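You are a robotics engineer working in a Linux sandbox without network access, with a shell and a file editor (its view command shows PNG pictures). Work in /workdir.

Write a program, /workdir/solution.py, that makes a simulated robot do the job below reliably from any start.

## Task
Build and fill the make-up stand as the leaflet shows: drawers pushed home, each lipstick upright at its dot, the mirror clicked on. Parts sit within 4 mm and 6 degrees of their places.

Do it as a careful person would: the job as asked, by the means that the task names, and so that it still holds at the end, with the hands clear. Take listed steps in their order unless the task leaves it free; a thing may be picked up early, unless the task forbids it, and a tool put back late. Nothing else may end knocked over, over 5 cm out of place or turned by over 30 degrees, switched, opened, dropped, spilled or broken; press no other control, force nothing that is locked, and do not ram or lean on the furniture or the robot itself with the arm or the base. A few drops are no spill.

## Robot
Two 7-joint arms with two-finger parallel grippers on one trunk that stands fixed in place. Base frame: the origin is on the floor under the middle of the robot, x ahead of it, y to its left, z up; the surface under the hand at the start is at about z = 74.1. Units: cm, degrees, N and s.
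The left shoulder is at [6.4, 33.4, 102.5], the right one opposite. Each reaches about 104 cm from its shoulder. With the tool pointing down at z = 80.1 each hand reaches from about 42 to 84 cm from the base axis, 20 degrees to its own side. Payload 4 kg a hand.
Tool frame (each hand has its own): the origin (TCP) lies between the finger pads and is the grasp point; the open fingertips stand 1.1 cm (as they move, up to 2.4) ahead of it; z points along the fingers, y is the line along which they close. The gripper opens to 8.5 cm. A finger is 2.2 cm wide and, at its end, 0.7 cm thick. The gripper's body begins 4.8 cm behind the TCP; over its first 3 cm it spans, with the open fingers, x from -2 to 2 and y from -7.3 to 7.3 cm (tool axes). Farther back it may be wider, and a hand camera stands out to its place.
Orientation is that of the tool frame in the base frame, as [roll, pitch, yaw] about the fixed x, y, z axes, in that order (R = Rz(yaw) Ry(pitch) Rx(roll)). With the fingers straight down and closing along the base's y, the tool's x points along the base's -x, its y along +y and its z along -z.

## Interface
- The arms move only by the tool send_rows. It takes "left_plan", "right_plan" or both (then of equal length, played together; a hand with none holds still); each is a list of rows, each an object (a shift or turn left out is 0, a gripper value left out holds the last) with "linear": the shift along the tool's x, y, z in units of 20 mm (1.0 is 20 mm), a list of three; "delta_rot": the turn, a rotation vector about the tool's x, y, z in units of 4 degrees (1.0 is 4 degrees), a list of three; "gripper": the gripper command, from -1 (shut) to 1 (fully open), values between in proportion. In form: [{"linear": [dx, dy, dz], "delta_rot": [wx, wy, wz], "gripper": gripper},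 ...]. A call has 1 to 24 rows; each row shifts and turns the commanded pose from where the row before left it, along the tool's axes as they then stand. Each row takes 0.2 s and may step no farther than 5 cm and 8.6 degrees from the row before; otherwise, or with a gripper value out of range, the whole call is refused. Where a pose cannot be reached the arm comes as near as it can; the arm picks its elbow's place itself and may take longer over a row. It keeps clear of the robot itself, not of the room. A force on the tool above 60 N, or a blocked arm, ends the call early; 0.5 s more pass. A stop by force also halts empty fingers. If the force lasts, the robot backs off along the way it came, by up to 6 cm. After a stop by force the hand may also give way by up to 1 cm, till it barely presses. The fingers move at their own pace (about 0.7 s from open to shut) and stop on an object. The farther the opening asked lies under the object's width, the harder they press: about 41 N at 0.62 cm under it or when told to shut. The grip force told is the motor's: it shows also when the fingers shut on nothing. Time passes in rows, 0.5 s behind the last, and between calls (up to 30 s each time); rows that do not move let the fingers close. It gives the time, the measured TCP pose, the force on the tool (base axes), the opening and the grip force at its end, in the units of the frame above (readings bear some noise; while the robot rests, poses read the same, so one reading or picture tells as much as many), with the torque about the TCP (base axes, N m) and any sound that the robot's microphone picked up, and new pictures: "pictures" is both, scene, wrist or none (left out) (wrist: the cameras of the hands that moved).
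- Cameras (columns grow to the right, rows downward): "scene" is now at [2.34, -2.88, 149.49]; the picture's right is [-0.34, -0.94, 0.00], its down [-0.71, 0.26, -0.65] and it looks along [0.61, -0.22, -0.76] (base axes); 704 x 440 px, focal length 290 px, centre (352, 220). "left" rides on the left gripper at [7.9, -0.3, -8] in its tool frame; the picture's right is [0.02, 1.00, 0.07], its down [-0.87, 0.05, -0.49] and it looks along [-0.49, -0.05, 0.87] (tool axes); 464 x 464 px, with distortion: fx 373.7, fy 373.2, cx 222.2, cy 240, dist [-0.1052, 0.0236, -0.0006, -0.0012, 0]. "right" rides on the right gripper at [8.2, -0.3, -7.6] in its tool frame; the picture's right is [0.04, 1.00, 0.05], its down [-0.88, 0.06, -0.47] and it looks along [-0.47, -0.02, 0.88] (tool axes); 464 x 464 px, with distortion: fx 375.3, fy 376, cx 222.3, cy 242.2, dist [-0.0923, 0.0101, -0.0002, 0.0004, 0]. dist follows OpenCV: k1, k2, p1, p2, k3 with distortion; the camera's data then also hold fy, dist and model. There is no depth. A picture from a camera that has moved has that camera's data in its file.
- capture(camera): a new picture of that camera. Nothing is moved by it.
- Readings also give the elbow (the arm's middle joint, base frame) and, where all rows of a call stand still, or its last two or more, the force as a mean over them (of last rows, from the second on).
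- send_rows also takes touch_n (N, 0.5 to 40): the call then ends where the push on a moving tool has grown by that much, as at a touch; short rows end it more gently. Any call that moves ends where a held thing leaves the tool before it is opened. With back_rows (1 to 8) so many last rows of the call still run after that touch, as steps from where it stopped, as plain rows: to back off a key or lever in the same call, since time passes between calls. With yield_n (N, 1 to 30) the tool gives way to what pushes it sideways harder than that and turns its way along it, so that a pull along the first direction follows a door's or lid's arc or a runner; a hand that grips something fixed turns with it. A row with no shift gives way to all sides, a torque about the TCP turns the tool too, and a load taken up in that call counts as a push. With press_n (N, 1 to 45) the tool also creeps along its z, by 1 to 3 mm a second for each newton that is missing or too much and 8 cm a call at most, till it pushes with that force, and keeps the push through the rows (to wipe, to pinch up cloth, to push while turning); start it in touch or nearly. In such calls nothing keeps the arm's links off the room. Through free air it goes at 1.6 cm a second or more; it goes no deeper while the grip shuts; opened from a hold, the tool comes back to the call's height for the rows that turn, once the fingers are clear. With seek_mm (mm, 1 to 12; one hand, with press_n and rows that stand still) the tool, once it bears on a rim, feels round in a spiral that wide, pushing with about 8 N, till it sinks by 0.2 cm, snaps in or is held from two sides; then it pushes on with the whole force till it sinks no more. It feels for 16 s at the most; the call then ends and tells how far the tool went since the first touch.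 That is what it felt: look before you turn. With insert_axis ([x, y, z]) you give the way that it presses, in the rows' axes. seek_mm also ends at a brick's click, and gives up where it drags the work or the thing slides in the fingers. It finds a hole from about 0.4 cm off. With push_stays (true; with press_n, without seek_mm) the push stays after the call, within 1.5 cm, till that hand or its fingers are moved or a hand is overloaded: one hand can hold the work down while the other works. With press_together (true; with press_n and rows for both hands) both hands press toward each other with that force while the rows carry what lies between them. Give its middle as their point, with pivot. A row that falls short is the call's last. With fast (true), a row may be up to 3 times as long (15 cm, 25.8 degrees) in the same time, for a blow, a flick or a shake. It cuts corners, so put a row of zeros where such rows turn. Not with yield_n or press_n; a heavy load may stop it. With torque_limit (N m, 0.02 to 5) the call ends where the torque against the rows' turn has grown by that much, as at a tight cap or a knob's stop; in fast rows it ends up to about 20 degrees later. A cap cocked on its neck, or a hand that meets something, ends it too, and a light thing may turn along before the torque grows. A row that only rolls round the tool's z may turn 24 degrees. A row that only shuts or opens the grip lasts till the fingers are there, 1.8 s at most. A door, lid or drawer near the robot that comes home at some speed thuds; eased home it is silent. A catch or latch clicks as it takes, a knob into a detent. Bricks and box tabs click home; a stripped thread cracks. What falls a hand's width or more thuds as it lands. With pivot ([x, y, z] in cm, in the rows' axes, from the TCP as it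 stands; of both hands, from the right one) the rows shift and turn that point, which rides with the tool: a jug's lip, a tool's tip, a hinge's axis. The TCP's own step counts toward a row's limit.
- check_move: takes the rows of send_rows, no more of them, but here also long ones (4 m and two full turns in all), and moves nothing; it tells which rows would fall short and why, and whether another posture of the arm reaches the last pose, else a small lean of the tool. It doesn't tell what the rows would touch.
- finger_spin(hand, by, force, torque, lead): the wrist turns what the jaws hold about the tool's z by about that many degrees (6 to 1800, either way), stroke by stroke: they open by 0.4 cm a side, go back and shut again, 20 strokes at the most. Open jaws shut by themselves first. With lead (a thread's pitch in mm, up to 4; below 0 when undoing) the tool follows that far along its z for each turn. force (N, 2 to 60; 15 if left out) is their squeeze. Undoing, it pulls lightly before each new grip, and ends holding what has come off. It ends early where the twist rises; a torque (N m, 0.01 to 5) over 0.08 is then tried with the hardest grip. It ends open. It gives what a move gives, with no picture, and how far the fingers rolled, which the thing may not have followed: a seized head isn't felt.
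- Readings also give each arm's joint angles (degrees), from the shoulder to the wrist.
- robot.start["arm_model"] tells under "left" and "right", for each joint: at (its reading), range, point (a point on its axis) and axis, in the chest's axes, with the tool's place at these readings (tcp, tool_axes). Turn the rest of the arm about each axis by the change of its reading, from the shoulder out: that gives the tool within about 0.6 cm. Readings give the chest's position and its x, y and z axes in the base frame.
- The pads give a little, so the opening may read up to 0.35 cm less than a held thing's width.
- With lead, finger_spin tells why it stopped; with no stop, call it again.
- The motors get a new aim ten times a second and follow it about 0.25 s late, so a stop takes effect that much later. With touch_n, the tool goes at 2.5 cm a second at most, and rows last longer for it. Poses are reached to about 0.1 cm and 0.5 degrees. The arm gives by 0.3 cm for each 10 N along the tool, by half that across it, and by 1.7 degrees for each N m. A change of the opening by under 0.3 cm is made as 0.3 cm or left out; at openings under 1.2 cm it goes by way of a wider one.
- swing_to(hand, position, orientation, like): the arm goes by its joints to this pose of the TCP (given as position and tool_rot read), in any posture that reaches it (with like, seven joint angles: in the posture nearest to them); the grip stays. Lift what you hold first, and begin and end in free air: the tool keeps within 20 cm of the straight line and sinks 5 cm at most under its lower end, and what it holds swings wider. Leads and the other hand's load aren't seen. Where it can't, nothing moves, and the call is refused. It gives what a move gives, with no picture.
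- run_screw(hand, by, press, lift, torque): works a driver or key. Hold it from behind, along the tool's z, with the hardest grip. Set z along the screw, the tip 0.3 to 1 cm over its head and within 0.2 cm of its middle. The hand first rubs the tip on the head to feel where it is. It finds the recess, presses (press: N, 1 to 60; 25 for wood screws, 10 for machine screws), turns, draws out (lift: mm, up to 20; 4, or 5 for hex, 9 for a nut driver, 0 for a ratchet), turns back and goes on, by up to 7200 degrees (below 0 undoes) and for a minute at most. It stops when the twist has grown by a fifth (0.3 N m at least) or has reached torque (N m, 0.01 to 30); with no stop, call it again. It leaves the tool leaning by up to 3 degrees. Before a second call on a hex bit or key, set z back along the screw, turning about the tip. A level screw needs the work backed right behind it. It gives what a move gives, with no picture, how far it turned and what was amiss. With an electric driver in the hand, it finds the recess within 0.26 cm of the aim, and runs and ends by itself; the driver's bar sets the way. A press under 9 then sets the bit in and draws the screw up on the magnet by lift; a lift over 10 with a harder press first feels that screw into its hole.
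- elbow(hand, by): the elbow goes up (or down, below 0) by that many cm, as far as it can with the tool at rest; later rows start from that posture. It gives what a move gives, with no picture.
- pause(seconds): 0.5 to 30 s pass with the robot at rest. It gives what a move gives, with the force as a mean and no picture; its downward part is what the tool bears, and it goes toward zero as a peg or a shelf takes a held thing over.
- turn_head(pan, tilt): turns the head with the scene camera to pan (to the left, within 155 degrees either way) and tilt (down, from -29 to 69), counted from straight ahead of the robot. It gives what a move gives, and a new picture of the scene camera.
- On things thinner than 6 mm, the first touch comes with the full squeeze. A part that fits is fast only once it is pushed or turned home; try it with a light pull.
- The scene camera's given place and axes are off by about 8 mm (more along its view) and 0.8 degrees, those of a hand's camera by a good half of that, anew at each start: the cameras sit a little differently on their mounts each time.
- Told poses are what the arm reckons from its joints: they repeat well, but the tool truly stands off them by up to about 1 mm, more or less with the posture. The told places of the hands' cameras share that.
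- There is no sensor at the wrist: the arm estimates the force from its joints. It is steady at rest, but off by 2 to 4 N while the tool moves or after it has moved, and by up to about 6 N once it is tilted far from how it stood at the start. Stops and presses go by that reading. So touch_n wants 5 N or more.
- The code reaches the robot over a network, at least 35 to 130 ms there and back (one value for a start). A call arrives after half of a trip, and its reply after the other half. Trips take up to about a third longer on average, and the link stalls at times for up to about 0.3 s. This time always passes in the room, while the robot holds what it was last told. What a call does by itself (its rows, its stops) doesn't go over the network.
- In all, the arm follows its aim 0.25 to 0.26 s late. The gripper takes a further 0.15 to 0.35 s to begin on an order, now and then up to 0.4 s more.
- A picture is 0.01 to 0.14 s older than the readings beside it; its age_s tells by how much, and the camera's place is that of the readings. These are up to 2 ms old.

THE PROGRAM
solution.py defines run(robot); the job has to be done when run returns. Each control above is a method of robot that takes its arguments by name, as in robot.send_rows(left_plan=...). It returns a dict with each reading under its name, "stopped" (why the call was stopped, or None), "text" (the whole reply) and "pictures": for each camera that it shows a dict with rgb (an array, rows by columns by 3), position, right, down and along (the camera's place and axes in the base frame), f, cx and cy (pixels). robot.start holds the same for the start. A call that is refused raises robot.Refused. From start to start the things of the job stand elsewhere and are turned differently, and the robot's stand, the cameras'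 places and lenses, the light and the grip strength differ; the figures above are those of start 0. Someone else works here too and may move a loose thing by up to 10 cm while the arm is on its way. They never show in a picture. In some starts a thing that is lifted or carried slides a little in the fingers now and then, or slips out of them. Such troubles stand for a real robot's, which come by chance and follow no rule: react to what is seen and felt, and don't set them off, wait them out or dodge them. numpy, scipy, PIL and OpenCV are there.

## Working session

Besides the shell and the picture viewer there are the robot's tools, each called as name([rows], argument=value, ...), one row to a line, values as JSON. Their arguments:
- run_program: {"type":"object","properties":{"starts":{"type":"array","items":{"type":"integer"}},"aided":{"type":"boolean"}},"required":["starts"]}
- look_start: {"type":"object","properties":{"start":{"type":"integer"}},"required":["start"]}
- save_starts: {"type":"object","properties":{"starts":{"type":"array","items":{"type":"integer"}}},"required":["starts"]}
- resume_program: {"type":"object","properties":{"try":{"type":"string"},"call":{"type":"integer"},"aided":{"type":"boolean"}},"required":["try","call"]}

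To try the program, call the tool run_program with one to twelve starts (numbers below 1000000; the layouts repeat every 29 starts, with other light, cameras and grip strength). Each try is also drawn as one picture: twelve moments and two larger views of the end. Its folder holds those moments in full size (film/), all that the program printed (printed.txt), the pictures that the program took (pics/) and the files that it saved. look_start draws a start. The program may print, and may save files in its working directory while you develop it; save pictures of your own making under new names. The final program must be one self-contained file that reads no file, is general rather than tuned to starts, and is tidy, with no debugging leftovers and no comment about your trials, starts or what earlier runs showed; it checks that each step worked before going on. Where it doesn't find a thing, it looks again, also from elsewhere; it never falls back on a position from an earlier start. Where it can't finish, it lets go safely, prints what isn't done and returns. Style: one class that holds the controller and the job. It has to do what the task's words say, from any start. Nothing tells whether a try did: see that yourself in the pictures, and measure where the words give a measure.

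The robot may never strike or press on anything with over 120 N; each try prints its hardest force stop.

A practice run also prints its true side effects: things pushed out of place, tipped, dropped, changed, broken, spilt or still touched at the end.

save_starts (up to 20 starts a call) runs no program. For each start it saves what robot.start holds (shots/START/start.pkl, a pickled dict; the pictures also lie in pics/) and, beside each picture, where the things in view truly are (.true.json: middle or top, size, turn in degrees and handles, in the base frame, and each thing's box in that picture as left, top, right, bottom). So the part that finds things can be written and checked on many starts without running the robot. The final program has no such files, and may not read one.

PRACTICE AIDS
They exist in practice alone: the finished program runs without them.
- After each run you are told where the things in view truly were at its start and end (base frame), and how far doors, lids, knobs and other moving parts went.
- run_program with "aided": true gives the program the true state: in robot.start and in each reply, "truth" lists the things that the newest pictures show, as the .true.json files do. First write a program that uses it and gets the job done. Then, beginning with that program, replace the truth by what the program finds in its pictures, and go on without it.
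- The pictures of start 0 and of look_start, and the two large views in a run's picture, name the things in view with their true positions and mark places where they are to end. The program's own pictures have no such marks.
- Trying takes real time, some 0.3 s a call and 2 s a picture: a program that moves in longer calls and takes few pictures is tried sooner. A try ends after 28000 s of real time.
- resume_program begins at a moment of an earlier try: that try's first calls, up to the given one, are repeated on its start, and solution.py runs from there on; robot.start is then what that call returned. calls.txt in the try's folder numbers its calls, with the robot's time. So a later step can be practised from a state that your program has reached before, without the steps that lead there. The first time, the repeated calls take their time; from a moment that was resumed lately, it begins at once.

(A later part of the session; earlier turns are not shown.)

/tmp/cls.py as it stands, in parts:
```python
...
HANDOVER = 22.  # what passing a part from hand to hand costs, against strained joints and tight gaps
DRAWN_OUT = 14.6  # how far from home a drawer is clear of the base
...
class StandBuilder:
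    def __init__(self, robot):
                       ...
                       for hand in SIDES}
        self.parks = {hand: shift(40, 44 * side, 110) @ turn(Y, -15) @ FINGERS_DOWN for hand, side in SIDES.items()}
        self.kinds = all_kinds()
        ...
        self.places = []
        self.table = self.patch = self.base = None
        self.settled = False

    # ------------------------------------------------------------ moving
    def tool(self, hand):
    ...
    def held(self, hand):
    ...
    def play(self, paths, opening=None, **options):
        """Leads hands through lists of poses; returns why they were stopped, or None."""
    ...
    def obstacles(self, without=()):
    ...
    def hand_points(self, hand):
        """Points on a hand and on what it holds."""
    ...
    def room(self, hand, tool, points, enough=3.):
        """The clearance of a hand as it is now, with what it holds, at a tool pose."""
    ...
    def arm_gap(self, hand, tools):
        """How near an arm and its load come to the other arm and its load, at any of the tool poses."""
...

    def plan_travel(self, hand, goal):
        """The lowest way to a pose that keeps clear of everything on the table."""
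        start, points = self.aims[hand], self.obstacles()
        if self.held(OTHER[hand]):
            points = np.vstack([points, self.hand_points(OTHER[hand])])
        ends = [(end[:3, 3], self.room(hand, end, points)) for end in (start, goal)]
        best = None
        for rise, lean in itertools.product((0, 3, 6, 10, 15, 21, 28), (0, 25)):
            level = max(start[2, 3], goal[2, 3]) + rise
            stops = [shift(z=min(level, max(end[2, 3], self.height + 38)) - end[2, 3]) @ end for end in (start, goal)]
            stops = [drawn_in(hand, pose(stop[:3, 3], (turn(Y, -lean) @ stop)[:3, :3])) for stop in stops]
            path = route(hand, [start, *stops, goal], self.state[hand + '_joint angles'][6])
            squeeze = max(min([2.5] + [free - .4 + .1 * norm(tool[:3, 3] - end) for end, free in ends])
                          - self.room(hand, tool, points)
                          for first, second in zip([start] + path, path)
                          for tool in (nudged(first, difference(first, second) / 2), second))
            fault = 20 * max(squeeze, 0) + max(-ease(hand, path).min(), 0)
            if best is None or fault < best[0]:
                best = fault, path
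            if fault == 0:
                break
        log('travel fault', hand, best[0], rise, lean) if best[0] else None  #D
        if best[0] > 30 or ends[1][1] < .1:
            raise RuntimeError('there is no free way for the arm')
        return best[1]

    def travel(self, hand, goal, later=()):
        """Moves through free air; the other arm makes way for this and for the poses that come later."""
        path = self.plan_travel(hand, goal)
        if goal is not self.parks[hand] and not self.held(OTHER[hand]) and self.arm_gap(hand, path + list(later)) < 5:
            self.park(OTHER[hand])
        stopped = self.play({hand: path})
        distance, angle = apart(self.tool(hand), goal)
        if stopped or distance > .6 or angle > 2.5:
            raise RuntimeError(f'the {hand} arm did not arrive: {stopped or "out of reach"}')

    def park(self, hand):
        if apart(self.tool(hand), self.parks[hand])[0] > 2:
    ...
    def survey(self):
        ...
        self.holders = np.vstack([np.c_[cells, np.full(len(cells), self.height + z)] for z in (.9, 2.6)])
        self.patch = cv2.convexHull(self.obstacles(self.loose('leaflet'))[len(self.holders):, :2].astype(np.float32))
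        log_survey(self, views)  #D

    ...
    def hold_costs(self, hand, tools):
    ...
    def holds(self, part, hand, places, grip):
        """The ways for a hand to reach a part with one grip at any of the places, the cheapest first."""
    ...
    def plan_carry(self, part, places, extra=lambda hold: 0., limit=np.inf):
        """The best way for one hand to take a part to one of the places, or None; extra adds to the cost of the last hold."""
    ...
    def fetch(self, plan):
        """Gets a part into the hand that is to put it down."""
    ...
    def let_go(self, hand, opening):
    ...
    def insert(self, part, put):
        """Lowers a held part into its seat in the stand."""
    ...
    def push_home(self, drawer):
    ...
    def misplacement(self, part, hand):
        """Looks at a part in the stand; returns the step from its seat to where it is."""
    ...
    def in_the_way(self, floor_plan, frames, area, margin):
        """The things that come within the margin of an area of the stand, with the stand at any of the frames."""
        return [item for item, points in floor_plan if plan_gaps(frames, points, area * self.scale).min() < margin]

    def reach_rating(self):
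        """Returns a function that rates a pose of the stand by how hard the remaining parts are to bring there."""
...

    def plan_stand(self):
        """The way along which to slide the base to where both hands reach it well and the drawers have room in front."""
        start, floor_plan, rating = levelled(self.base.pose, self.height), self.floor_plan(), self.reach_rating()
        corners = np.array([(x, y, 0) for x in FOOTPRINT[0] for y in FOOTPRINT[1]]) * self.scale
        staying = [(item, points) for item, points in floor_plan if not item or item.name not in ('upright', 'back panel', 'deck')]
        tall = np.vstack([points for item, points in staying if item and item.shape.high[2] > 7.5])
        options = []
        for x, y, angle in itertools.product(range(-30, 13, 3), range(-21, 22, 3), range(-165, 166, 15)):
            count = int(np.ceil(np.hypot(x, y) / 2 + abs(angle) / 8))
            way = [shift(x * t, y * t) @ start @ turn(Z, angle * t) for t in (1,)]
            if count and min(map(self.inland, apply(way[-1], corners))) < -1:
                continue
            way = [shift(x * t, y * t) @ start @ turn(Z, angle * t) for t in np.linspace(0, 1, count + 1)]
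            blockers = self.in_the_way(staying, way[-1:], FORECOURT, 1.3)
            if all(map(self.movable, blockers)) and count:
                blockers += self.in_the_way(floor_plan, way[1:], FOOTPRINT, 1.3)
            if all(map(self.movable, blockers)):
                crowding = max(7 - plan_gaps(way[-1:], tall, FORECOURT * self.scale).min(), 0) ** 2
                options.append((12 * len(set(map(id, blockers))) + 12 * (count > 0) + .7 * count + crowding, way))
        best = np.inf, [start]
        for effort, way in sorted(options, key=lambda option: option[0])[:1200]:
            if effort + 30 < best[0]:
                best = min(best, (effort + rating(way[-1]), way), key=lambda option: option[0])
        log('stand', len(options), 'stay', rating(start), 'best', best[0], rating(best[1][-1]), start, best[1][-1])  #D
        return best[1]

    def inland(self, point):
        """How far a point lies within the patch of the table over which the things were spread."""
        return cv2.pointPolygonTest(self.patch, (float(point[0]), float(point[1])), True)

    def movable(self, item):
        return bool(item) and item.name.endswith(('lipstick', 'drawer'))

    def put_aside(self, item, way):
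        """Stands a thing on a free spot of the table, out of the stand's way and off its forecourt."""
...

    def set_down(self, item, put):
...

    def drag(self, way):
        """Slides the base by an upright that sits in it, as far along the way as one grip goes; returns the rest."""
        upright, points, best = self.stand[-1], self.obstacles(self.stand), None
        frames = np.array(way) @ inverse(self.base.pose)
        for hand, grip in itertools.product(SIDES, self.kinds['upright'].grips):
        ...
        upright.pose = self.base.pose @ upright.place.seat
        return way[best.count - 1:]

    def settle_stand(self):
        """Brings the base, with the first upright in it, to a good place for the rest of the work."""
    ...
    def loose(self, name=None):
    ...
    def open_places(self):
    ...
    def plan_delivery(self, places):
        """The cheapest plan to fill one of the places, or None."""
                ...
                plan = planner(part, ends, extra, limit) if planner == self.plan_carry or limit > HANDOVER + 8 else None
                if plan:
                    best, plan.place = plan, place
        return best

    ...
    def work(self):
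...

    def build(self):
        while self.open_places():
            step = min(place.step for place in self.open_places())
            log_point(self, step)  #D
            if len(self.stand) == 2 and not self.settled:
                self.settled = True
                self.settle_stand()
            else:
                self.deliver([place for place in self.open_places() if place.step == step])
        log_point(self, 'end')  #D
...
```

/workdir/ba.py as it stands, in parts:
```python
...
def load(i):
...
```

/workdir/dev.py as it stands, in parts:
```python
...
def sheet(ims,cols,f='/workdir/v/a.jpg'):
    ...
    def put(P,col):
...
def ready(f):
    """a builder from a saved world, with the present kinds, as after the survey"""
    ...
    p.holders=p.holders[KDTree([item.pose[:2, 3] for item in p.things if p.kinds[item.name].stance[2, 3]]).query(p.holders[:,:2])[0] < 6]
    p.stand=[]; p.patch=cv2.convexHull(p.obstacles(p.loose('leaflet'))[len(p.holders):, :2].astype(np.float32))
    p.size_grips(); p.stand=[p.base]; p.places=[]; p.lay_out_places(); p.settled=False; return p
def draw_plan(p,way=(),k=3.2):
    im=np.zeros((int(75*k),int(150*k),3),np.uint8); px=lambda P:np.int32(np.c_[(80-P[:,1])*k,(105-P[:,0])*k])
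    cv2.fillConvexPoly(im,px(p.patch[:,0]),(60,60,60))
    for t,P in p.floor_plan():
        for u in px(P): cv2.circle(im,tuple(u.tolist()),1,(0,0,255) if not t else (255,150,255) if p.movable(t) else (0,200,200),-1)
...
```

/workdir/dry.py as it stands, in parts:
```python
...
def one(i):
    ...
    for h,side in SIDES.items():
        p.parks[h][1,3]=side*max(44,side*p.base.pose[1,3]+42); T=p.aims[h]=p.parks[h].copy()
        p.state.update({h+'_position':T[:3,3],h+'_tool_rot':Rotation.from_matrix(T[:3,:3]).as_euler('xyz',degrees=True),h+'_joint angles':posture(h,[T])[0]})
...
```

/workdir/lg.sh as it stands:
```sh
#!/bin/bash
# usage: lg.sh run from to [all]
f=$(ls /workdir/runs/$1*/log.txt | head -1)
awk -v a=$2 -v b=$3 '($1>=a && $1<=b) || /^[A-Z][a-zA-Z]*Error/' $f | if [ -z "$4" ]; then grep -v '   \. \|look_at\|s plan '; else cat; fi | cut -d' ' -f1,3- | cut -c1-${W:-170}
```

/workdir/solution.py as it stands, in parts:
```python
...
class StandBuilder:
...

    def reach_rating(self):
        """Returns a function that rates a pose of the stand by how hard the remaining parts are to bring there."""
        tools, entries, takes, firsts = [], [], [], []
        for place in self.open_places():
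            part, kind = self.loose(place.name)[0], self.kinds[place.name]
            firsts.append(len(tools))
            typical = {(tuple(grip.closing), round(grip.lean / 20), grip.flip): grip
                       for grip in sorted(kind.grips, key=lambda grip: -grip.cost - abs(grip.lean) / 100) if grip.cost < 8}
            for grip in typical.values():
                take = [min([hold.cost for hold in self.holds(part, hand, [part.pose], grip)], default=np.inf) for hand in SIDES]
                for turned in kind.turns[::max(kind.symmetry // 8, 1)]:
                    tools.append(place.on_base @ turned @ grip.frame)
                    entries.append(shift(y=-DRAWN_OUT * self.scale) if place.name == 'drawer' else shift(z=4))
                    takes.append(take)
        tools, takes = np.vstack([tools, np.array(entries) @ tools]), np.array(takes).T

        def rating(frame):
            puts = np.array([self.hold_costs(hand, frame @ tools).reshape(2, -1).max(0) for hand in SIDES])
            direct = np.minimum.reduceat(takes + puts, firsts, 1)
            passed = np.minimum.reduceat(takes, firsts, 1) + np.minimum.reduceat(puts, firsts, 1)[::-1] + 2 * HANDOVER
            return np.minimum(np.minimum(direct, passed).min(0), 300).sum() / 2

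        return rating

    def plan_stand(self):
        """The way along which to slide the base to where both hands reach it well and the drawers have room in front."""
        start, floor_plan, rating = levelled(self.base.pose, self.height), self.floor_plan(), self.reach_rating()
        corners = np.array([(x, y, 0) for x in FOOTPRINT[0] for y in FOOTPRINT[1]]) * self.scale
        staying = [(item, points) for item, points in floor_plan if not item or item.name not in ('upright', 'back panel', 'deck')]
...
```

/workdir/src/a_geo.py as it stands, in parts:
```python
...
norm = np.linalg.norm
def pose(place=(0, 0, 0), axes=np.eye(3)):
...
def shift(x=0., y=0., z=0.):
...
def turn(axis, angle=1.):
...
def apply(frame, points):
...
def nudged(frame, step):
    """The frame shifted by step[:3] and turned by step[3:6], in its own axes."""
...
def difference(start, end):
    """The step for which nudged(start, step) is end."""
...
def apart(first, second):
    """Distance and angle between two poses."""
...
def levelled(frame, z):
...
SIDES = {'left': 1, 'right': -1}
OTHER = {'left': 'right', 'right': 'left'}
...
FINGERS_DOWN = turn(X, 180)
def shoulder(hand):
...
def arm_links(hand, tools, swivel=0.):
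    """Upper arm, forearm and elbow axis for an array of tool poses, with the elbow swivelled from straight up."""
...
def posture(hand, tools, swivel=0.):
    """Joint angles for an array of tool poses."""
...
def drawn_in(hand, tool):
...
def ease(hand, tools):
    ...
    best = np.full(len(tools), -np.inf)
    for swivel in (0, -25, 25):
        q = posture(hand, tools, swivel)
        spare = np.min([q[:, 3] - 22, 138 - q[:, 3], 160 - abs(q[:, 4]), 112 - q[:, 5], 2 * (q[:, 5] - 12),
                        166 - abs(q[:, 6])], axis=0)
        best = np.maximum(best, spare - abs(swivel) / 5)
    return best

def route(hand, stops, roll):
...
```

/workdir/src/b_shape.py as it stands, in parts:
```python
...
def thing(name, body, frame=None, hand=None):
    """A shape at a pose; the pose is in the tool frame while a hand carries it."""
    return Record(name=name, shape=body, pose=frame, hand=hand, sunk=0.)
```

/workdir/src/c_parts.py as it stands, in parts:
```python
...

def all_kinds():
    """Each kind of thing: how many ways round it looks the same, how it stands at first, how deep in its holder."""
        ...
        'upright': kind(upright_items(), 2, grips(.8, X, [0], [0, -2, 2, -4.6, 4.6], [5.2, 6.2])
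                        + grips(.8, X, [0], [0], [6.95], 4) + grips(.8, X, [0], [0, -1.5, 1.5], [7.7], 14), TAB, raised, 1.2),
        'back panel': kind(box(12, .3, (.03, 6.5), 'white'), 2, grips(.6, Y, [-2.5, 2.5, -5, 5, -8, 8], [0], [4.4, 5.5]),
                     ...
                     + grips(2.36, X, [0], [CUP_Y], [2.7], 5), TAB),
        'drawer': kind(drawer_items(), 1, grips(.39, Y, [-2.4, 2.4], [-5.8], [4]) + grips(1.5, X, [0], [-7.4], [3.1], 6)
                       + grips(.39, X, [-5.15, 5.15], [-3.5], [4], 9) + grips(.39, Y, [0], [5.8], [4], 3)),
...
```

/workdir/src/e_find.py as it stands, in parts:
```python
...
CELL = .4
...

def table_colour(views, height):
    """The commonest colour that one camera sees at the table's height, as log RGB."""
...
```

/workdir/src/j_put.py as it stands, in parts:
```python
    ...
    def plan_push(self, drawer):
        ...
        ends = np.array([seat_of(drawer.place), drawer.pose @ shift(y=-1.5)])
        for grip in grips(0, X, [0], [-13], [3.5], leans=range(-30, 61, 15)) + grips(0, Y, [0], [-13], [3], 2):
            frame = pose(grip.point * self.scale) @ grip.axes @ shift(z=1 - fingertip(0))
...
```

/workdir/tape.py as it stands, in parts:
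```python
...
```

```bash
cd /workdir && W=230 ./lg.sh 021 30 99 all | tail -44; python tape.py 021 48 51 right x | cut -c1-400
```

```text
30    . r 14 [39.99 -44.07 109.98] err [-0.01 -0.07 -0.02] 0.20 F [0.3 1.1 1.6] open 8.52  
31    . l 12 [58.49 7.94 111.99] err [-0.01 -0.06 -0.01] 0.20 F [-0.2 1.3 -0.7] open 8.52  
31    . r 8 [58.52 -52.09 111.91] err [0.02 -0.09 -0.09] 0.28 F [-1.5 1 0.1] open 8.52  
34    . l 7 [58.57 28.03 112.05] err [0.07 0.03 0.05] 0.26 F [-1.3 1.3 -1.1] open 8.52  
34    . r 6 [58.54 -34.08 111.96] err [0.04 -0.08 -0.04] 0.14 F [-1.9 0.3 1.7] open 8.52  
37    . l 6 [58.53 44.03 111.99] err [0.03 0.03 -0.01] 0.12 F [0.1 3.7 -0.7] open 8.52  
37    . r 7 [58.54 -12.04 111.98] err [0.04 -0.04 -0.02] 0.20 F [-0.9 2.7 2.3] open 8.52  
40    . l 7 [37.6 43.98 112.02] err [0.1 -0.02 0.02] 0.19 F [-0.7 2 -1] open 8.52  
40    . r 7 [37.55 -12.05 112.02] err [0.05 -0.05 0.02] 0.22 F [-1 0.9 -0.1] open 8.52  
43    . l 6 [37.5 28.04 111.98] err [0 0.04 -0.02] 0.22 F [-1.3 1.6 -3] open 8.52  
43    . r 7 [37.48 -34.03 111.96] err [-0.02 -0.03 -0.04] 0.19 F [0.1 0.9 -0.2] open 8.52  
46    . l 7 [37.46 8.05 112] err [-0.04 0.05 0] 0.20 F [0.1 1 -1.1] open 8.52  
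46    . r 6 [37.47 -52.06 111.91] err [-0.03 -0.06 -0.09] 0.27 F [-1.3 1.5 -0.3] open 8.52  
48 likeliest deck 0.38 19 [79.34 -13.26 73.27]
48 look_at right 4.24
49    . r 16 [74.79 -28.91 95.38] err [-0.04 0 -0.11] 0.17 F [0 2.1 2.2] open 8.52  
50 look_at right 4.24
51    . r 13 [68.44 -8 97.72] err [0.54 -1.51 0.03] 5.61 F [-0.2 1.1 1.2] open 8.52  
51 Traceback (most recent call last):
RuntimeError: right arm did not arrive: out of reach
49 send_rows {'right_plan': 16} 88.4 [74.79, -28.91, 95.38] [-146.7, -31.1, 15.5] [141.2, -63.1, 119.8, 60.1, 9.5, 60.4, 29.0] None
time_s: 88.4
left_position: [37.46, 8.03, 112.0]
left_tool_rot: [-180.0, -27.0, -30.2]
left_wrist_force: [-0.3, 2.4, -0.3]
left_mean force: [-0.51, 2.28, -0.49]
left_torque: [-0.17, -0.27, -0.15]
left_opening: 8.52
left_gripper_force: 0.1
left_joint angles: [-64.4, -35.9, -57.2, 103.8, -47.0, 75.9, 40.5]
left_elbow: [-5.61, 10.71, 136.19]
right_position: [74.79, -28.91, 95.38]
right_tool_rot: [-146.7, -31.1, 15.5]
right_wrist_force: [0.0, 2.1, 2.2]
right_mean force: [-0.19, 1.77, 1.28]
right_torque: [-0.25, 0.23, 0.05]
right_opening: 8.52
right_gripper_force: 0.0
right_joint angles: [141.2, -63.1, 119.8, 60.1, 9.5, 60.4, 29.0]
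right_elbow: [35.99, -55.19, 122.0]
right joints allow a turn about the tool's z of: [230.0, -170.0]
chest position: [0.01, 0.0, 102.49]
chest axes: [[1.0, 0.0, 0.0], [0.0, 1.0, 0.0], [0.0, 0.0, 1.0]]
head pan, tilt: [18.7, 45.9]
51 send_rows {'right_plan': 13} 91.8 [68.44, -8.0, 97.72] [153.2, -4.8, 71.9] [175.3, -59.5, 99.6, 72.9, 84.4, 83.6, 3.6] None
time_s: 91.8
left_position: [37.46, 8.03, 112.0]
left_tool_rot: [-180.0, -27.0, -30.2]
left_wrist_force: [-0.4, 1.5, -0.4]
left_torque: [-0.14, -0.32, -0.15]
left_opening: 8.52
left_gripper_force: 0.0
left_joint angles: [-64.4, -35.9, -57.2, 103.8, -47.0, 75.8, 40.5]
left_elbow: [-5.61, 10.71, 136.19]
right_position: [68.44, -8.0, 97.72]
right_tool_rot: [153.2, -4.8, 71.9]
right_wrist_force: [-0.2, 1.1, 1.2]
right_torque: [0.02, 0.1, -0.13]
right_opening: 8.52
right_gripper_force: 0.1
right_joint angles: [175.3, -59.5, 99.6, 72.9, 84.4, 83.6, 3.6]
right_elbow: [41.9, -34.59, 124.39]
right hand out of reach, approached as far as the arm can: row 11 (row 11: joint 1 at its end (1 is at the shoulder); short by 1.6 cm and 5.0 degrees)
right joints allow a turn about the tool's z of: [170.0, -170.0]
chest position: [0.01, 0.0, 102.49]
chest axes: [[1.0, 0.0, 0.0], [0.0, 1.0, 0.0], [0.0, 0.0, 1.0]]
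head pan, tilt: [18.7, 45.9]
```

```bash
cd /workdir && cat > /tmp/a.py <<'E'
import sys; sys.path.insert(0,'/workdir')
from dev import *
def T_(r,h): return pose(r[h+'_position'],Rotation.from_euler('xyz',r[h+'_tool_rot'],degrees=True).as_matrix())
for run in ('020',):
  T=tape(run)
  print({k:[j['range'] for j in v['joints']] if 'joints' in v else list(v) for k,v in T[0][2]['arm_model'].items()} if 'arm_model' in T[0][2] else '')
  for h in SIDES:
    last=None
    for i,(n,kw,r) in enumerate(T):
        if h+'_plan' in kw and len(kw[h+'_plan'])>5:
            q=np.array(r[h+'_joint angles']); t=T_(r,h); up=arm_links(h,t[None])[0][0]
            if last is None or abs(q-last).max()>8: print(i,h[0],t[:3,3].round(),q.round(),'model',posture(h,[t])[0].round()[:3],'elb',(np.array(r[h+'_elbow'])-shoulder(h)).round(),up.round())
            last=q
E
python /tmp/a.py | sed 's/\. / /g; s/\.\]/]/g; s/  */ /g' | cut -c1-200
```

```text
{'left': ['at', 'range', 'point', 'axis', 'slides', 'tcp', 'tool_axes'], 'right': ['at', 'range', 'point', 'axis', 'slides', 'tcp', 'tool_axes']}
1 l [ 57 16 112] [ 24 13 -1 85 15 56 -23] model [25 13 0] elb [ 9 -3 41] [ 8 -4 41]
5 l [ 66 8 112] [ 31 25 1 72 21 54 -39] model [31 25 0] elb [15 -9 38] [15 -9 38]
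8 l [ 66 28 112] [ 15 16 3 85 20 46 -19] model [13 16 -0] elb [12 -3 40] [12 -3 40]
11 l [ 66 44 112] [ 1 16 6 88 19 39 -0] model [-3 16 0] elb [11 0 40] [11 1 41]
14 l [ 45 44 112] [ 2 -8 5 110 22 51 -2] model [177 8 180] elb [-6 1 42] [-6 -0 42]
17 l [ 45 28 112] [ 10 -5 -10 105 20 59 -25] model [-158 6 180] elb [-4 1 42] [-4 2 42]
20 l [ 45 8 112] [ 24 7 -24 92 25 65 -55] model [45 6 0] elb [ 5 -2 42] [ 3 -3 42]
24 l [ 47 -10 93] [ 56 49 -16 64 47 83 -60] model [64 48 0] elb [ 18 -26 28] [ 14 -28 28]
26 l [58 11 97] [ -4 35 -27 81 -4 57 -64] model [13 32 0] elb [24 2 35] [22 -5 36]
28 l [45 5 97] [ 6 26 -56 110 59 52 47] model [47 16 0] elb [18 -1 38] [ 8 -8 41]
29 l [40 3 93] [ 24 35 -58 115 75 70 90] model [64 22 0] elb [22 -9 35] [ 7 -14 39]
31 l [ 40 35 110] [-43 -12 -31 108 -10 62 63] model [ 178 10 -180] elb [-7 -6 41] [-8 -0 41]
32 l [ 40 44 110] [-52 -4 -27 102 -9 68 28] model [157 4 180] elb [-2 -2 42] [-3 -1 42]
44 l [69 33 87] [-13 55 -32 57 28 74 -4] model [ 0 51 0] elb [34 8 24] [33 -0 26]
50 l [45 6 83] [ 6 47 -48 96 41 56 41] model [34 37 0] elb [30 -2 29] [ 21 -14 34]
57 l [45 6 88] [ 4 44 -52 94 38 61 43] model [35 33 0] elb [29 -1 31] [ 19 -13 35]
61 l [ 40 44 110] [-53 -4 -27 102 -9 68 28] model [157 4 180] elb [-2 -2 42] [-3 -1 42]
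72 l [47 26 91] [-42 36 -25 113 -44 53 -88] model [-24 33 0] elb [18 17 34] [21 9 35]
78 l [74 37 88] [-17 55 -30 57 25 64 6] model [-5 51 0] elb [32 11 25] [33 3 26]
86 l [ 54 -14 91] [ 35 52 -28 57 29 68 -42] model [47 49 0] elb [ 27 -19 26] [ 22 -23 28]
1 r [ 57 -29 112] [-11 10 -20 89 8 56 12] model [6 8 0] elb [ 6 -2 42] [ 6 1 42]
5 r [ 66 -52 112] [-33 21 -16 79 -4 46 23] model [-22 20 -0] elb [12 -9 39] [13 -5 40]
8 r [ 66 -34 112] [ -9 16 -12 86 10 43 -6] model [ 0 15 -0] elb [11 -2 40] [11 0 41]
11 r [ 66 -12 112] [ 21 22 -9 76 25 52 -39] model [27 22 -0] elb [15 5 39] [14 7 39]
14 r [ 45 -12 112] [ 27 2 -14 97 20 61 -47] model [40 2 0] elb [ 2 0 42] [ 1 1 42]
17 r [ 45 -34 112] [ 12 -9 9 107 6 55 -4] model [-179 8 -180] elb [-6 -2 42] [-6 -0 42]
20 r [ 45 -52 112] [ 2 -2 35 101 -12 57 39] model [ 146 1 -180] elb [-1 -1 42] [-1 0 42]
23 r [ 40 -44 110] [ 6 -6 26 103 -3 67 21] model [ 157 4 -180] elb [-4 -1 42] [-3 1 42]
33 r [64 -8 95] [ 14 52 9 51 -35 85 24] model [10 52 -0] elb [32 7 26] [32 6 26]
35 r [51 10 96] [59 46 17 56 5 76 36] model [52 46 -0] elb [16 26 29] [19 24 29]
37 r [49 -7 95] [-14 28 -45 106 -3 33 136] model [17 21 -0] elb [18 -6 37] [14 5 39]
39 r [ 39 -17 94] [ 22 32 -30 97 32 81 122] model [42 28 -0] elb [21 8 36] [15 13 37]
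41 r [ 43 -38 90] [-46 45 -15 96 -29 79 126] model [-36 43 -0] elb [ 20 -21 30] [ 23 -17 31]
51 r [ 56 -13 90] [ -7 53 -4 78 -48 81 26] model [-4 53 -0] elb [33 -5 25] [33 -3 25]
62 r [45 6 88] [46 41 3 78 -2 61 27] model [44 41 -0] elb [20 19 32] [20 19 32]
67 r [49 10 81] [ 51 54 13 67 -12 60 -6] model [45 53 -0] elb [22 26 25] [24 24 25]
68 r [55 11 81] [ 49 61 21 53 -20 69 -39] model [42 60 -0] elb [24 28 20] [27 24 21]
69 r [57 10 81] [ 48 63 23 49 -22 72 -50] model [40 62 -0] elb [26 27 19] [29 24 20]
71 r [57 10 88] [ 48 59 26 45 -22 80 -51] model [40 58 -0] elb [25 26 22] [27 23 22]
85 r [ 40 -44 110] [ 33 -9 48 104 3 68 15] model [ 157 4 -180] elb [-5 -4 42] [-3 1 42]
```

```bash
cd /workdir && cat > /tmp/e.py <<'E'
import sys; sys.path.insert(0,'/workdir')
from sub import *
sub('c',"""+ grips(.8, X, [0], [0], [6.95], 4) + grips(.8, X, [0], [0, -1.5, 1.5], [7.7], 14), TAB, raised, 1.2),""",
"""+ grips(.8, X, [0], [0], [6.95], 4) + grips(.8, X, [0], [-6, 6], [5], 9)
                        + grips(.8, X, [0], [0, -1.5, 1.5], [7.7, 7.9], 16), TAB, raised, 1.2),""")
sub('a',"""        spare = np.min([q[:, 3] - 22, 138 - q[:, 3], 160 - abs(q[:, 4]), 112 - q[:, 5], 2 * (q[:, 5] - 12),
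                        166 - abs(q[:, 6])], axis=0)
        best = np.maximum(best, spare - abs(swivel) / 5)
    return best""","""        spare = np.min([q[:, 3] - 22, 138 - q[:, 3], 160 - abs(q[:, 4]), 112 - q[:, 5], 2 * (q[:, 5] - 12),
                        166 - abs(q[:, 6])], axis=0)
        best = np.maximum(best, spare - abs(swivel) / 5)
    return np.minimum(best, 12 + 2 * q[:, 1] * np.sign(100 - abs(q[:, 0])))  # the upper arm is to lean forward""")
sub('a',"for swivel in (0, -25, 25):","for swivel in (-25, 25, 0):")
sub('f',"shift(40, 44 * side, 110) @ turn(Y, -15) @ FINGERS_DOWN","shift(44, 44 * side, 108) @ FINGERS_DOWN")
E
python /tmp/e.py; cat > /tmp/a.py <<'E'
import sys; sys.path.insert(0,'/workdir')
from dev import *
ims=[]
for i in (7,9,12,2):
    p=ready(f'/workdir/w/{i}.pkl'); way=p.plan_stand(); im=draw_plan(p,way,4)
    k=4;px=lambda P:np.int32(np.c_[(80-P[:,1])*k,(105-P[:,0])*k])
    cv2.polylines(im,[px(GRID_ORIGIN+CELL*cv2.convexHull(np.argwhere(p.table))[:,0])],True,(200,200,200),1)
    ims.append(im)
sheet(ims,2)
E
python /tmp/a.py
```

```text
0 3s stand 128 stay 45.37 best 71.23 27.79 [70.41 16.11 74.39 0 0 100.7] [55.41 13.11 74.39 0 0 100.7]
0 8s stand 548 stay 446.66 best 96.92 50.74 [84.69 -11.9 73.75 0 0 19.8] [69.69 9.1 73.75 0 0 19.8]
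0 13s stand 564 stay 395.96 best 370.05 336.25 [74.81 -17.13 74.09 0 0 -41.3] [62.81 -8.13 74.09 0 0 -86.3]
0 17s stand 752 stay 52.75 best 57.71 30.21 [64.99 18.92 74.05 0 0 -77.8] [58.99 18.92 74.05 0 0 -92.8]
```

View /workdir/v/a.jpg

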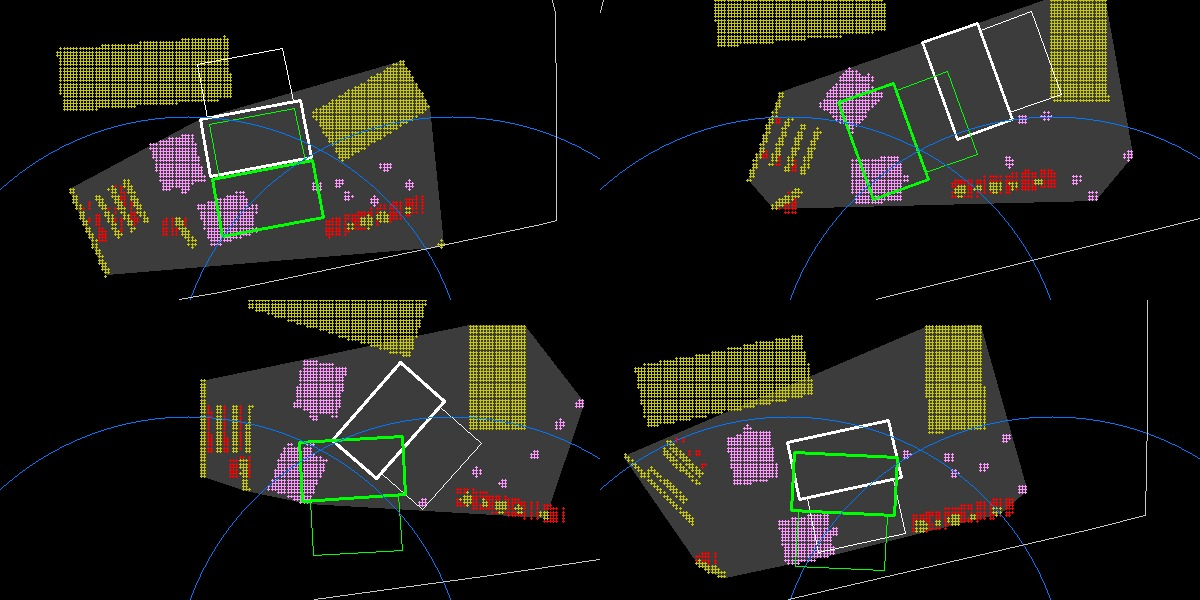

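```bash
cd /workdir && cat > /tmp/e.py <<'E'
import sys; sys.path.insert(0,'/workdir')
from sub import *
sub('c',"grips(1.5, X, [0], [-7.4], [3.1], 6)","grips(1.5, X, [0], [-7.4, -7.9], [3.1], 6)")
sub('b',"hand=hand, sunk=0.)","hand=hand, sunk=0., stays=False)")
sub('f',"""        self.table = self.patch = self.base = None
        self.settled = False
""","""        self.table = self.margins = None  # maps of the table top, and of how far each cell lies within its usable part
        self.base = self.way = self.plan = None
""")
redef('f','plan_travel','''
    def plan_travel(self, hand, goal):
        """The lowest way to a pose that keeps clear of everything on the table."""
        start, points = self.aims[hand], self.obstacles()
        if self.held(OTHER[hand]):
            points = np.vstack([points, self.hand_points(OTHER[hand])])
        ends = [(end[:3, 3], self.room(hand, end, points)) for end in (start, goal)]
        best = np.inf, None
        for back, rise, lean in itertools.product((0, 9), (0, 3, 6, 10, 15, 21, 28), (0, 25)):
            first, last = (drawn_in(hand, end @ shift(z=-back)) if back else end for end in (start, goal))
            level = max(first[2, 3], last[2, 3]) + rise
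            stops = [shift(z=min(level, max(end[2, 3], self.height + 38)) - end[2, 3]) @ end for end in (first, last)]
            stops = [drawn_in(hand, pose(stop[:3, 3], (turn(Y, -lean) @ stop)[:3, :3])) for stop in stops]
            path = route(hand, [start, first, *stops, last, goal], self.state[hand + '_joint angles'][6])
            squeeze = max(min([2.5] + [free - .4 + .1 * norm(tool[:3, 3] - end) for end, free in ends])
                          - self.room(hand, tool, points)
                          for one, two in zip([start] + path, path) for tool in (nudged(one, difference(one, two) / 2), two))
            fault = 20 * max(squeeze, 0) + max(-ease(hand, path).min(), 0)
            if fault < best[0]:
                best = fault, path
            if best[0] <= back:
                break
        log('travel fault', hand, best[0], back, rise, lean) if best[0] else None  #D
        if best[0] > 30 or ends[1][1] < .1:
            raise RuntimeError('there is no free way for the arm')
        return best[1]
''')
redef('f','travel','''
    def travel(self, hand, goal, later=()):
        """Moves through free air; the other arm makes way for this and for the poses that come later."""
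        path = self.plan_travel(hand, goal)
        if goal is not self.parks[hand] and not self.held(OTHER[hand]) and self.arm_gap(hand, path + list(later)) < 5:
            self.park(OTHER[hand])
        stopped = self.play({hand: path})
        distance, angle = apart(self.tool(hand), goal)
        if stopped or distance > .6 or angle > 2.5:
            raise RuntimeError(f'the {hand} arm did not arrive: {stopped or "out of reach"}')
''')
sub('g',"""        self.patch = cv2.convexHull(self.obstacles(self.loose('leaflet'))[len(self.holders):, :2].astype(np.float32))
""","""        patch = cv2.fillConvexPoly(0 * dark, cv2.convexHull(np.int32(cells_of(self.obstacles(self.loose('leaflet')))).T[:, ::-1].copy()), 1)
        bare = cv2.morphologyEx(np.uint8(layer('table', 0) > .42), cv2.MORPH_CLOSE, np.ones((4, 4)))
        self.margins = CELL * cv2.distanceTransform(patch | bare & cv2.dilate(patch, np.ones((70, 70))), cv2.DIST_L2, 3)
""")
sub('e','''def table_colour(views, height):''','''def cells_of(points):
    return tuple(np.clip(np.rint((points[:, :2] - GRID_ORIGIN) / CELL), 0, np.array(GRID_CELLS) - 1).astype(int).T)


def table_colour(views, height):''')
redef('k','inland','')
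redef('k','movable','''
    def movable(self, item):
        return bool(item) and item.name.endswith(('lipstick', 'drawer')) and not item.stays
''')
redef('k','plan_stand','''
    def plan_stand(self):
        """The way along which to slide the base to where both hands reach it well and the drawers have room in front."""
        start, floor_plan, rating = levelled(self.base.pose, self.height), self.floor_plan(), self.reach_rating()
        corners = np.array([(x, y, 0) for x in FOOTPRINT[0] for y in FOOTPRINT[1]]) * self.scale * .95
        staying = [(item, points) for item, points in floor_plan if not item or item.name not in ('upright', 'back panel', 'deck')]
        tall = np.vstack([points for item, points in staying if item and item.shape.high[2] > 7.5])
        options = []
        for x, y, angle in itertools.product(range(-30, 13, 3), range(-21, 22, 3), range(-165, 166, 15)):
            count, end = int(np.ceil(np.hypot(x, y) / 2 + abs(angle) / 8)), shift(x, y) @ start @ turn(Z, angle)
            if count and not self.margins[cells_of(apply(end, corners))].all():
                continue
            in_front = self.in_the_way(staying, [end], FORECOURT, 1.3)
            if not all(map(self.movable, in_front)):
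                continue
            way = [shift(x * t, y * t) @ start @ turn(Z, angle * t) for t in np.linspace(0, 1, count + 1)]
            blockers = self.in_the_way(floor_plan, way[1:], FOOTPRINT, 1.3)
            if all(map(self.movable, blockers)):
                crowding = max(7 - plan_gaps([end], tall, FORECOURT * self.scale).min(), 0) ** 2
                clearing = 12 * len(set(map(id, in_front + blockers))) + 15 * sum(item.name == 'drawer' for item in blockers)
                options.append((clearing + 20 * (count > 0) + .7 * count + crowding, way))
        best = np.inf, [start]
        for effort, way in sorted(options, key=lambda option: option[0])[:1200]:
            if effort + 30 < best[0]:
                best = min(best, (effort + rating(way[-1]), way), key=lambda option: option[0])
        log('stand', len(options), 'stay', rating(start), 'best', best[0], rating(best[1][-1]), start, best[1][-1])  #D
        return best[1]
''')
sub('k',"return [item for item, points in floor_plan if plan_gaps(","return [item for item, points in floor_plan if frames and plan_gaps(")
redef('k','put_aside','''
    def plan_aside(self, item):
        """A plan to stand a thing on a free spot of the table, out of the stand's way and off its forecourt."""
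        others = KDTree(np.vstack([points for other, points in self.floor_plan() if other is not item]))
        outline, way = np.unique(np.round(item.shape.skin * [1, 1, 0]), axis=0), self.way or [self.base.pose]
        here, spots, costs = levelled(item.pose, self.height), [], []
        for x, y, angle in itertools.product(range(-40, 41, 2), range(-60, 61, 2), (0, -45, 45, 90) if item.name == 'drawer' else (0,)):
            spot = shift(x, y) @ here @ turn(Z, angle)
            points = apply(spot, outline)[:, :2]
            if self.margins[cells_of(points)].min() > 1.5 and others.query(spot[:2, 3])[0] > item.shape.high[0] + 1.5:
                gap = min(others.query(points)[0].min(), plan_gaps(way, points, FOOTPRINT * self.scale).min(),
                          plan_gaps(way[-1:], points, FORECOURT * self.scale).min())
                stretch = min(norm((spot[:3, 3] - shoulder(hand))[:2]) for hand in SIDES)
                if gap > 1.8:
                    spots.append(spot)
                    costs.append(30 / min(gap, 6) + .15 * np.hypot(x, y) + .02 * abs(angle) + .5 * max(abs(stretch - 52) - 12, 0))
        order = np.argsort(costs)[:120:3]
        plan = len(order) and self.plan_carry(item, [spots[i] for i in order], lambda hold: costs[order[hold.place]])
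        if not plan:
            item.stays = True
            raise RuntimeError(f'there is no room to put the {item.name} aside')
        log('ASIDE', item.name, plan.put.pose)  #D
        item.place = None
        return plan
''')
redef('k','settle_stand','')
redef('m','deliver','''
    def plan_step(self):
        """A plan to fill one of the places that come next in the leaflet, or else to make room for that."""
        step = min(place.step for place in self.open_places())
        places = [place for place in self.open_places() if place.step == step]
        plan = self.plan_delivery(places)
        if plan:
            log_plan(plan, plan.part, 'CHOSEN')  #D
            return plan
        floor_plan = [(item, points) for item, points in self.floor_plan() if self.movable(item)]
        wanted = KDTree(np.vstack([points for item, points in self.floor_plan() if item and item.name == places[0].name]))
        blockers = self.in_the_way(floor_plan, [self.base.pose] * (places[0].name == 'drawer'), FORECOURT, 1.)
        blockers = blockers or [item for item, points in floor_plan if 0 < wanted.query(points)[0].min() < 4]
        if not blockers:
            raise RuntimeError(f'no hand can bring the {places[0].name} to its place')
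        return self.plan_aside(min(blockers, key=lambda item: item.shape.radius))

    def carry_out(self, plan):
        part, hand = plan.part, plan.put.hand
        self.fetch(plan)
        if not part.place:
            return self.set_down(part, plan.put)
        (self.slide_in if part.name == 'drawer' else self.insert)(part, plan.put)
        self.let_go(hand, plan.put.opening)
        self.stand.append(part)
        part.place.part = part
        if part.name == 'drawer':
            self.push_home(part)
        else:
            self.misplacement(part, hand)

    def advance(self):
        """Does the next piece of the work."""
        if not any(map(self.held, SIDES)):
            if len(self.stand) == 2 and not self.way:
                self.way = self.plan_stand()
            rest = (self.way or [])[1:]
            blockers = self.in_the_way(self.floor_plan(), rest, FOOTPRINT, 1.3)
            if rest and not any(map(self.movable, blockers)):
                return self.drag()
            self.plan = self.plan_aside(next(filter(self.movable, blockers))) if rest else self.plan_step()
        self.carry_out(self.plan)
''')
sub('m',"""                if plan:
                    best, plan.place = plan, place
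""","""                if plan:
                    best, part.place = plan, place
""")
redef('m','build','''
    def build(self):
        while self.open_places():
            log_point(self, len(self.stand))  #D
            self.advance()
        log_point(self, 'end')  #D
        for hand in SIDES:
            self.park(hand)
''')
sub('k','''    def drag(self, way):
        """Slides the base by an upright that sits in it, as far along the way as one grip goes; returns the rest."""
        upright, points, best = self.stand[-1], self.obstacles(self.stand), None
''','''    def drag(self):
        """Slides the base by an upright that sits in it, as far along its way as one grip goes."""
        way, upright, points, best = self.way, self.stand[-1], self.obstacles(self.stand), None
''')
sub('k',"        return way[best.count - 1:]","        self.way = way[best.count - 1:]")
sub('dev.py',"""    p.stand=[]; p.patch=cv2.convexHull(p.obstacles(p.loose('leaflet'))[len(p.holders):, :2].astype(np.float32))
""","""    p.stand=[]; p.way=p.plan=None
    for t in p.things: t.stays=False
    if 'margins' not in d:
        patch=cv2.fillConvexPoly(0*p.table,cv2.convexHull(np.int32(cells_of(p.obstacles(p.loose('leaflet')))).T[:,::-1].copy()),1); p.margins=CELL*cv2.distanceTransform(patch|p.table&cv2.dilate(patch,np.ones((70,70))),cv2.DIST_L2,3)
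""")
sub('dev.py',"""    cv2.fillConvexPoly(im,px(p.patch[:,0]),(60,60,60))
""","""    for u in px(GRID_ORIGIN+CELL*np.argwhere(p.margins>0)): cv2.circle(im,tuple(u.tolist()),1,(60,60,60),-1)
""")
E
python /tmp/e.py && python build.py && timeout 560 python dry.py 2 7 9 12 20
```

```text
1835 lines
2: 19/19 grasps 20 drags 1 rows 2501 67s  faults [19.6, 19.6, 14.8, 14.8, 9.4, 7.1, 15.2, 15.2, 6.8, 17.0]  
7: 19/19 grasps 22 drags 1 rows 2625 54s  faults [13.0, 13.0, 6.2]  
9: 7/19 grasps 10 drags 1 rows 1195 36s drawer27 faults [11.7, 12.3, 12.3]  RuntimeError('no hand reaches the knob') in advance>carry_out>push_home>plan_push
12: 19/19 grasps 22 drags 2 rows 2726 56s  faults [18.5, 11.1, 9.3, 13.0, 7.8, 15.6, 13.9, 6.1, 6.1]  
20: 19/19 grasps 20 drags 1 rows 2302 50s  faults [12.7, 8.9, 15.2, 10.0] blind ['powder brush'] 
```

```bash
cd /workdir && cat > /tmp/e.py <<'E'
import sys; sys.path.insert(0,'/workdir')
from sub import *
sub('f',"        log('travel fault', hand, best[0], back, rise, lean) if best[0] else None  #D",
"        log('travel fault', hand, best[0], 'ease', ease(hand, best[1]).min(), posture(hand, best[1])[ease(hand, best[1]).argmin()].round(), ease(hand, best[1]).argmin(), len(best[1]), start, goal) if best[0] else None  #D")
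E
python /tmp/e.py && timeout 560 python dry.py 2 12 >/dev/null; grep -ah "travel fault" w/dry2.txt w/dry12.txt | awk '$6>5' | cut -d' ' -f5- | cut -c1-200; grep -a "CHOSEN\|stand\|DRAG\|ASIDE" w/dry9.txt | cut -c1-220
```

```text
left 19.58 ease -19.58 [-169 16 180 120 23 48 87] 13 33 [40 60.92 110 180 -15 0] [42.3 10.08 97.41 127.8 20.1 131.6]
left 19.58 ease -19.58 [-169 16 180 120 23 48 87] 16 33 [42.3 10.08 97.41 127.8 20.1 131.6] [40 60.92 110 180 -15 0]
right 14.79 ease -14.79 [-161 13 -180 116 6 48 25] 5 21 [40 -44 110 180 -15 0] [43.34 10.15 98.49 125.7 17.4 116.4]
right 14.79 ease -14.79 [-161 13 -180 116 6 48 25] 12 21 [43.34 10.15 98.49 125.7 17.4 116.4] [40 -44 110 180 -15 0]
right 9.37 ease -9.37 [-168 11 -180 112 -5 52 36] 5 24 [40 -44 110 180 -15 0] [45.3 21.47 98.61 125.7 17.4 136.4]
right 7.11 ease -7.11 [-170 10 180 110 -2 56 39] 5 26 [40 -44 110 180 -15 0] [45.38 19.5 100 148.2 35.8 159.7]
right 15.15 ease -15.15 [-164 14 180 120 2 35 0] 4 21 [40 -44 110 180 -15 0] [52.06 19.24 93.29 99 -59.2 102.9]
right 15.15 ease -15.15 [-164 14 -180 120 2 35 0] 13 21 [52.06 19.24 93.29 99 -59.2 102.9] [40 -44 110 180 -15 0]
right 6.79 ease -6.79 [-176 9 -180 111 -9 52 46] 5 24 [40 -44 110 180 -15 0] [49.44 12.36 100.82 125.7 17.4 136.4]
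right 16.99 ease -16.99 [-166 14 -180 122 -1 33 4] 11 19 [51.39 13.71 99.79 99 -59.2 102.9] [40 -44 110 180 -15 0]
right 18.51 ease -18.51 [-173 15 180 123 31 39 89] 14 44 [40 -59.13 110 180 -15 0] [48.54 -9.07 86.7 -102.8 -33.2 -112.3]
left 11.08 ease -11.08 [-169 12 180 112 -1 56 45] 6 26 [40 44 110 180 -15 0] [41.25 -10.97 97.53 -151.2 34.3 -158.6]
left 9.29 ease -9.29 [-174 11 180 111 -6 56 36] 15 23 [44.25 -19.24 97.49 -129.2 15.7 -136.2] [40 44 110 180 -15 0]
left 12.99 ease -12.99 [-167 12 -180 113 -2 55 69] 9 30 [40 44 110 180 -15 0] [39.42 -6.1 103.73 175.4 41.3 147.6]
left 7.84 ease -7.84 [-175 10 -180 112 -6 50 85] 26 40 [51.05 -9.93 100.81 122.7 12.7 74] [40 44 110 180 -15 0]
left 15.55 ease -15.55 [-163 14 180 120 0 36 0] 13 21 [50.26 -22.5 92.81 -101.5 -60.9 -104.2] [40 44 110 180 -15 0]
left 13.92 ease -13.92 [-170 13 180 115 0 49 18] 12 19 [46.12 -16.18 97.63 -116 -8.1 -102.4] [40 44 110 180 -15 0]
left 6.07 ease -6.07 [-175 9 180 109 -3 57 44] 5 24 [40 44 110 180 -15 0] [46.86 -10.99 107.71 -151.2 34.3 -158.6]
left 6.07 ease -6.07 [-175 9 180 109 -3 57 44] 15 24 [46.86 -10.99 107.71 -151.2 34.3 -158.6] [40 44 110 180 -15 0]
0 3s CHOSEN upright left [0 4.6 6.2] -30 5.74 2.20 left [0 4.6 6.2] -30 4.28 3.20 meet None cost 10.02
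13 14s stand 1107 stay 440.93 best 126.75 41.28 [84.69 -11.9 73.75 0 0 19.8] [66.69 9.1 73.75 0 0 34.8]
13 15s ASIDE drawer [46.13 -16.75 73.75 0 0 5]
25 17s ASIDE drawer [47.91 18.77 73.75 0 0 -41.4]
40 18s DRAG right -10 17 17
51 20s CHOSEN upright left [0 0 5.2] 0 1.77 2.20 left [0 0 5.2] 0 0.38 3.20 meet None cost 2.14
66 23s CHOSEN upright left [0 0 5.2] -10 0.56 3.20 left [0 0 5.2] -10 1.62 3.20 meet None cost 2.18
78 24s CHOSEN back panel left [-2.5 0 5.5] 0 0.83 3.00 left [-2.5 0 5.5] 0 3.02 3.00 meet None cost 3.85
92 25s CHOSEN deck right [-2.8 -0.3 2.7] -30 7.13 6.50 right [-2.8 -0.3 2.7] -30 5.72 6.50 meet None cost 12.85
107 28s CHOSEN drawer right [-2.4 -5.8 4] 0 2.97 2.80 right [-2.4 -5.8 4] 0 9.14 1.80 meet None cost 12.11
131 32s CHOSEN drawer right [-2.4 -5.8 4] -20 9.39 2.80 right [-2.4 -5.8 4] -20 17.40 1.10 meet None cost 26.79
```

```bash
cd /workdir && cat > /tmp/e.py <<'E'
import sys; sys.path.insert(0,'/workdir')
from sub import *
sub('dry.py',"p.parks[h][1,3]=side*max(44,side*p.base.pose[1,3]+42);","p.parks[h]=shift(44,side*max(44,side*p.base.pose[1,3]+42),108)@FINGERS_DOWN;")
sub('f',"if best[0] <= back:","if best[0] <= 2 + back:")
E
python /tmp/e.py; cat > /tmp/a.py <<'E'
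import sys; sys.path.insert(0,'/workdir')
from dev import *
p=StandBuilder.__new__(StandBuilder); p.__dict__.update(pickle.load(open('/workdir/w/fail9.pkl','rb')))
for t in p.stand: print(t.name, difference(p.base.pose,t.pose))
d=p.stand[-1]
for h in SIDES: print(h,p.tool(h)[:3,3])
sheet([draw_plan(p,[],4)],1)
E
python /tmp/a.py
```

```text
base [0. 0. 0. 0. 0. 0.]
upright [-11.48   0.1    0.58   0.     0.     0.  ]
upright [-0.    0.1   0.58  0.    0.    0.  ]
upright [11.48  0.1   0.58  0.    0.    0.  ]
back panel [-0.    6.37  0.58  0.    0.   -0.  ]
deck [-0.    0.1   6.94  0.    0.    0.  ]
drawer [-5.74  0.19  1.3   0.    0.    0.  ]
drawer [ 5.74 -4.81  1.44  0.   -0.    0.  ]
left [66.73 14.82 90.54]
right [73.07  0.81 87.37]
```

View /workdir/v/a.jpg

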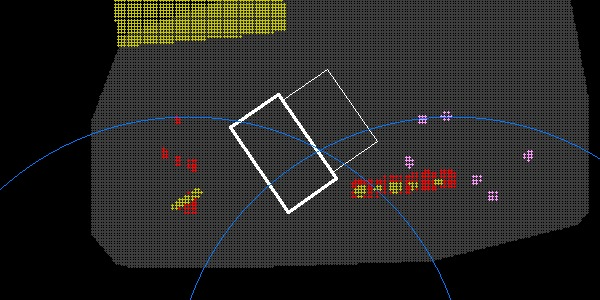

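```bash
cd /workdir && cat > /tmp/e.py <<'E'
import sys; sys.path.insert(0,'/workdir')
from sub import *
redef('k','reach_rating','''
    def reach_rating(self):
        """Returns a function that rates a pose of the stand by how hard the remaining work is to do there."""
        jobs = []  # for each, its choices: the tool's pose on the base at the end and on the way in, and each hand's cost to fetch
        for place in self.open_places():
            kind, parts = self.kinds[place.name], self.loose(place.name)
            way_in = shift(y=-DRAWN_OUT * self.scale) if place.name == 'drawer' else shift(z=4)
            typical = {(tuple(grip.closing), round(grip.lean / 20), grip.flip): grip
                       for grip in sorted(kind.grips, key=lambda grip: -grip.cost - abs(grip.lean) / 100) if grip.cost < 8}
            jobs.append([])
            for grip in typical.values():
                take = [min([hold.cost for hold in self.holds(parts[0], hand, [parts[len(jobs) % len(parts)].pose], grip)],
                            default=100) for hand in SIDES]
                jobs[-1] += [(tool, way_in @ tool, take) for tool in place.on_base @ kind.turns[::max(kind.symmetry // 8, 1)] @ grip.frame]
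            if place.name == 'drawer':
                pushes = [place.on_base @ shift(0, -9.5, 4) @ grip.axes for grip in PUSHES if grip.axes[1, 2] > -.1]
                jobs.append([(tool, shift(y=-6) @ tool, [0, 0]) for tool in pushes])
        ends, entries, takes = map(np.array, zip(*sum(jobs, [])))
        firsts = np.cumsum([0] + [len(job) for job in jobs[:-1]])

        def rating(frame):
            puts = np.array([self.hold_costs(hand, frame @ np.vstack([ends, entries])).reshape(2, -1).max(0) for hand in SIDES]).T
            direct = np.minimum.reduceat(takes + puts, firsts)
            passed = np.minimum.reduceat(takes, firsts) + np.minimum.reduceat(puts, firsts)[:, ::-1] + 2 * HANDOVER
            return np.minimum(np.minimum(direct, passed).min(1), 300).sum() / 2

        return rating
''')
sub('c','''def all_kinds():''','''PUSHES = grips(0, X, [0], [-13], [3.5], leans=range(-30, 61, 15)) + grips(0, Y, [0], [-13], [3], 2, range(-45, 46, 15))


def all_kinds():''')
sub('j',"for grip in grips(0, X, [0], [-13], [3.5], leans=range(-30, 61, 15)) + grips(0, Y, [0], [-13], [3], 2):","for grip in PUSHES:")
E
python /tmp/e.py && python build.py && timeout 560 python dry.py 9 12
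```

```text
1841 lines
9: 6/19 grasps 7 drags 1 rows 682 19s upright49 drawer27 faults []  RuntimeError('no hand reaches the knob') in advance>carry_out>push_home>plan_push
12: 19/19 grasps 22 drags 2 rows 2672 38s  faults []  
```

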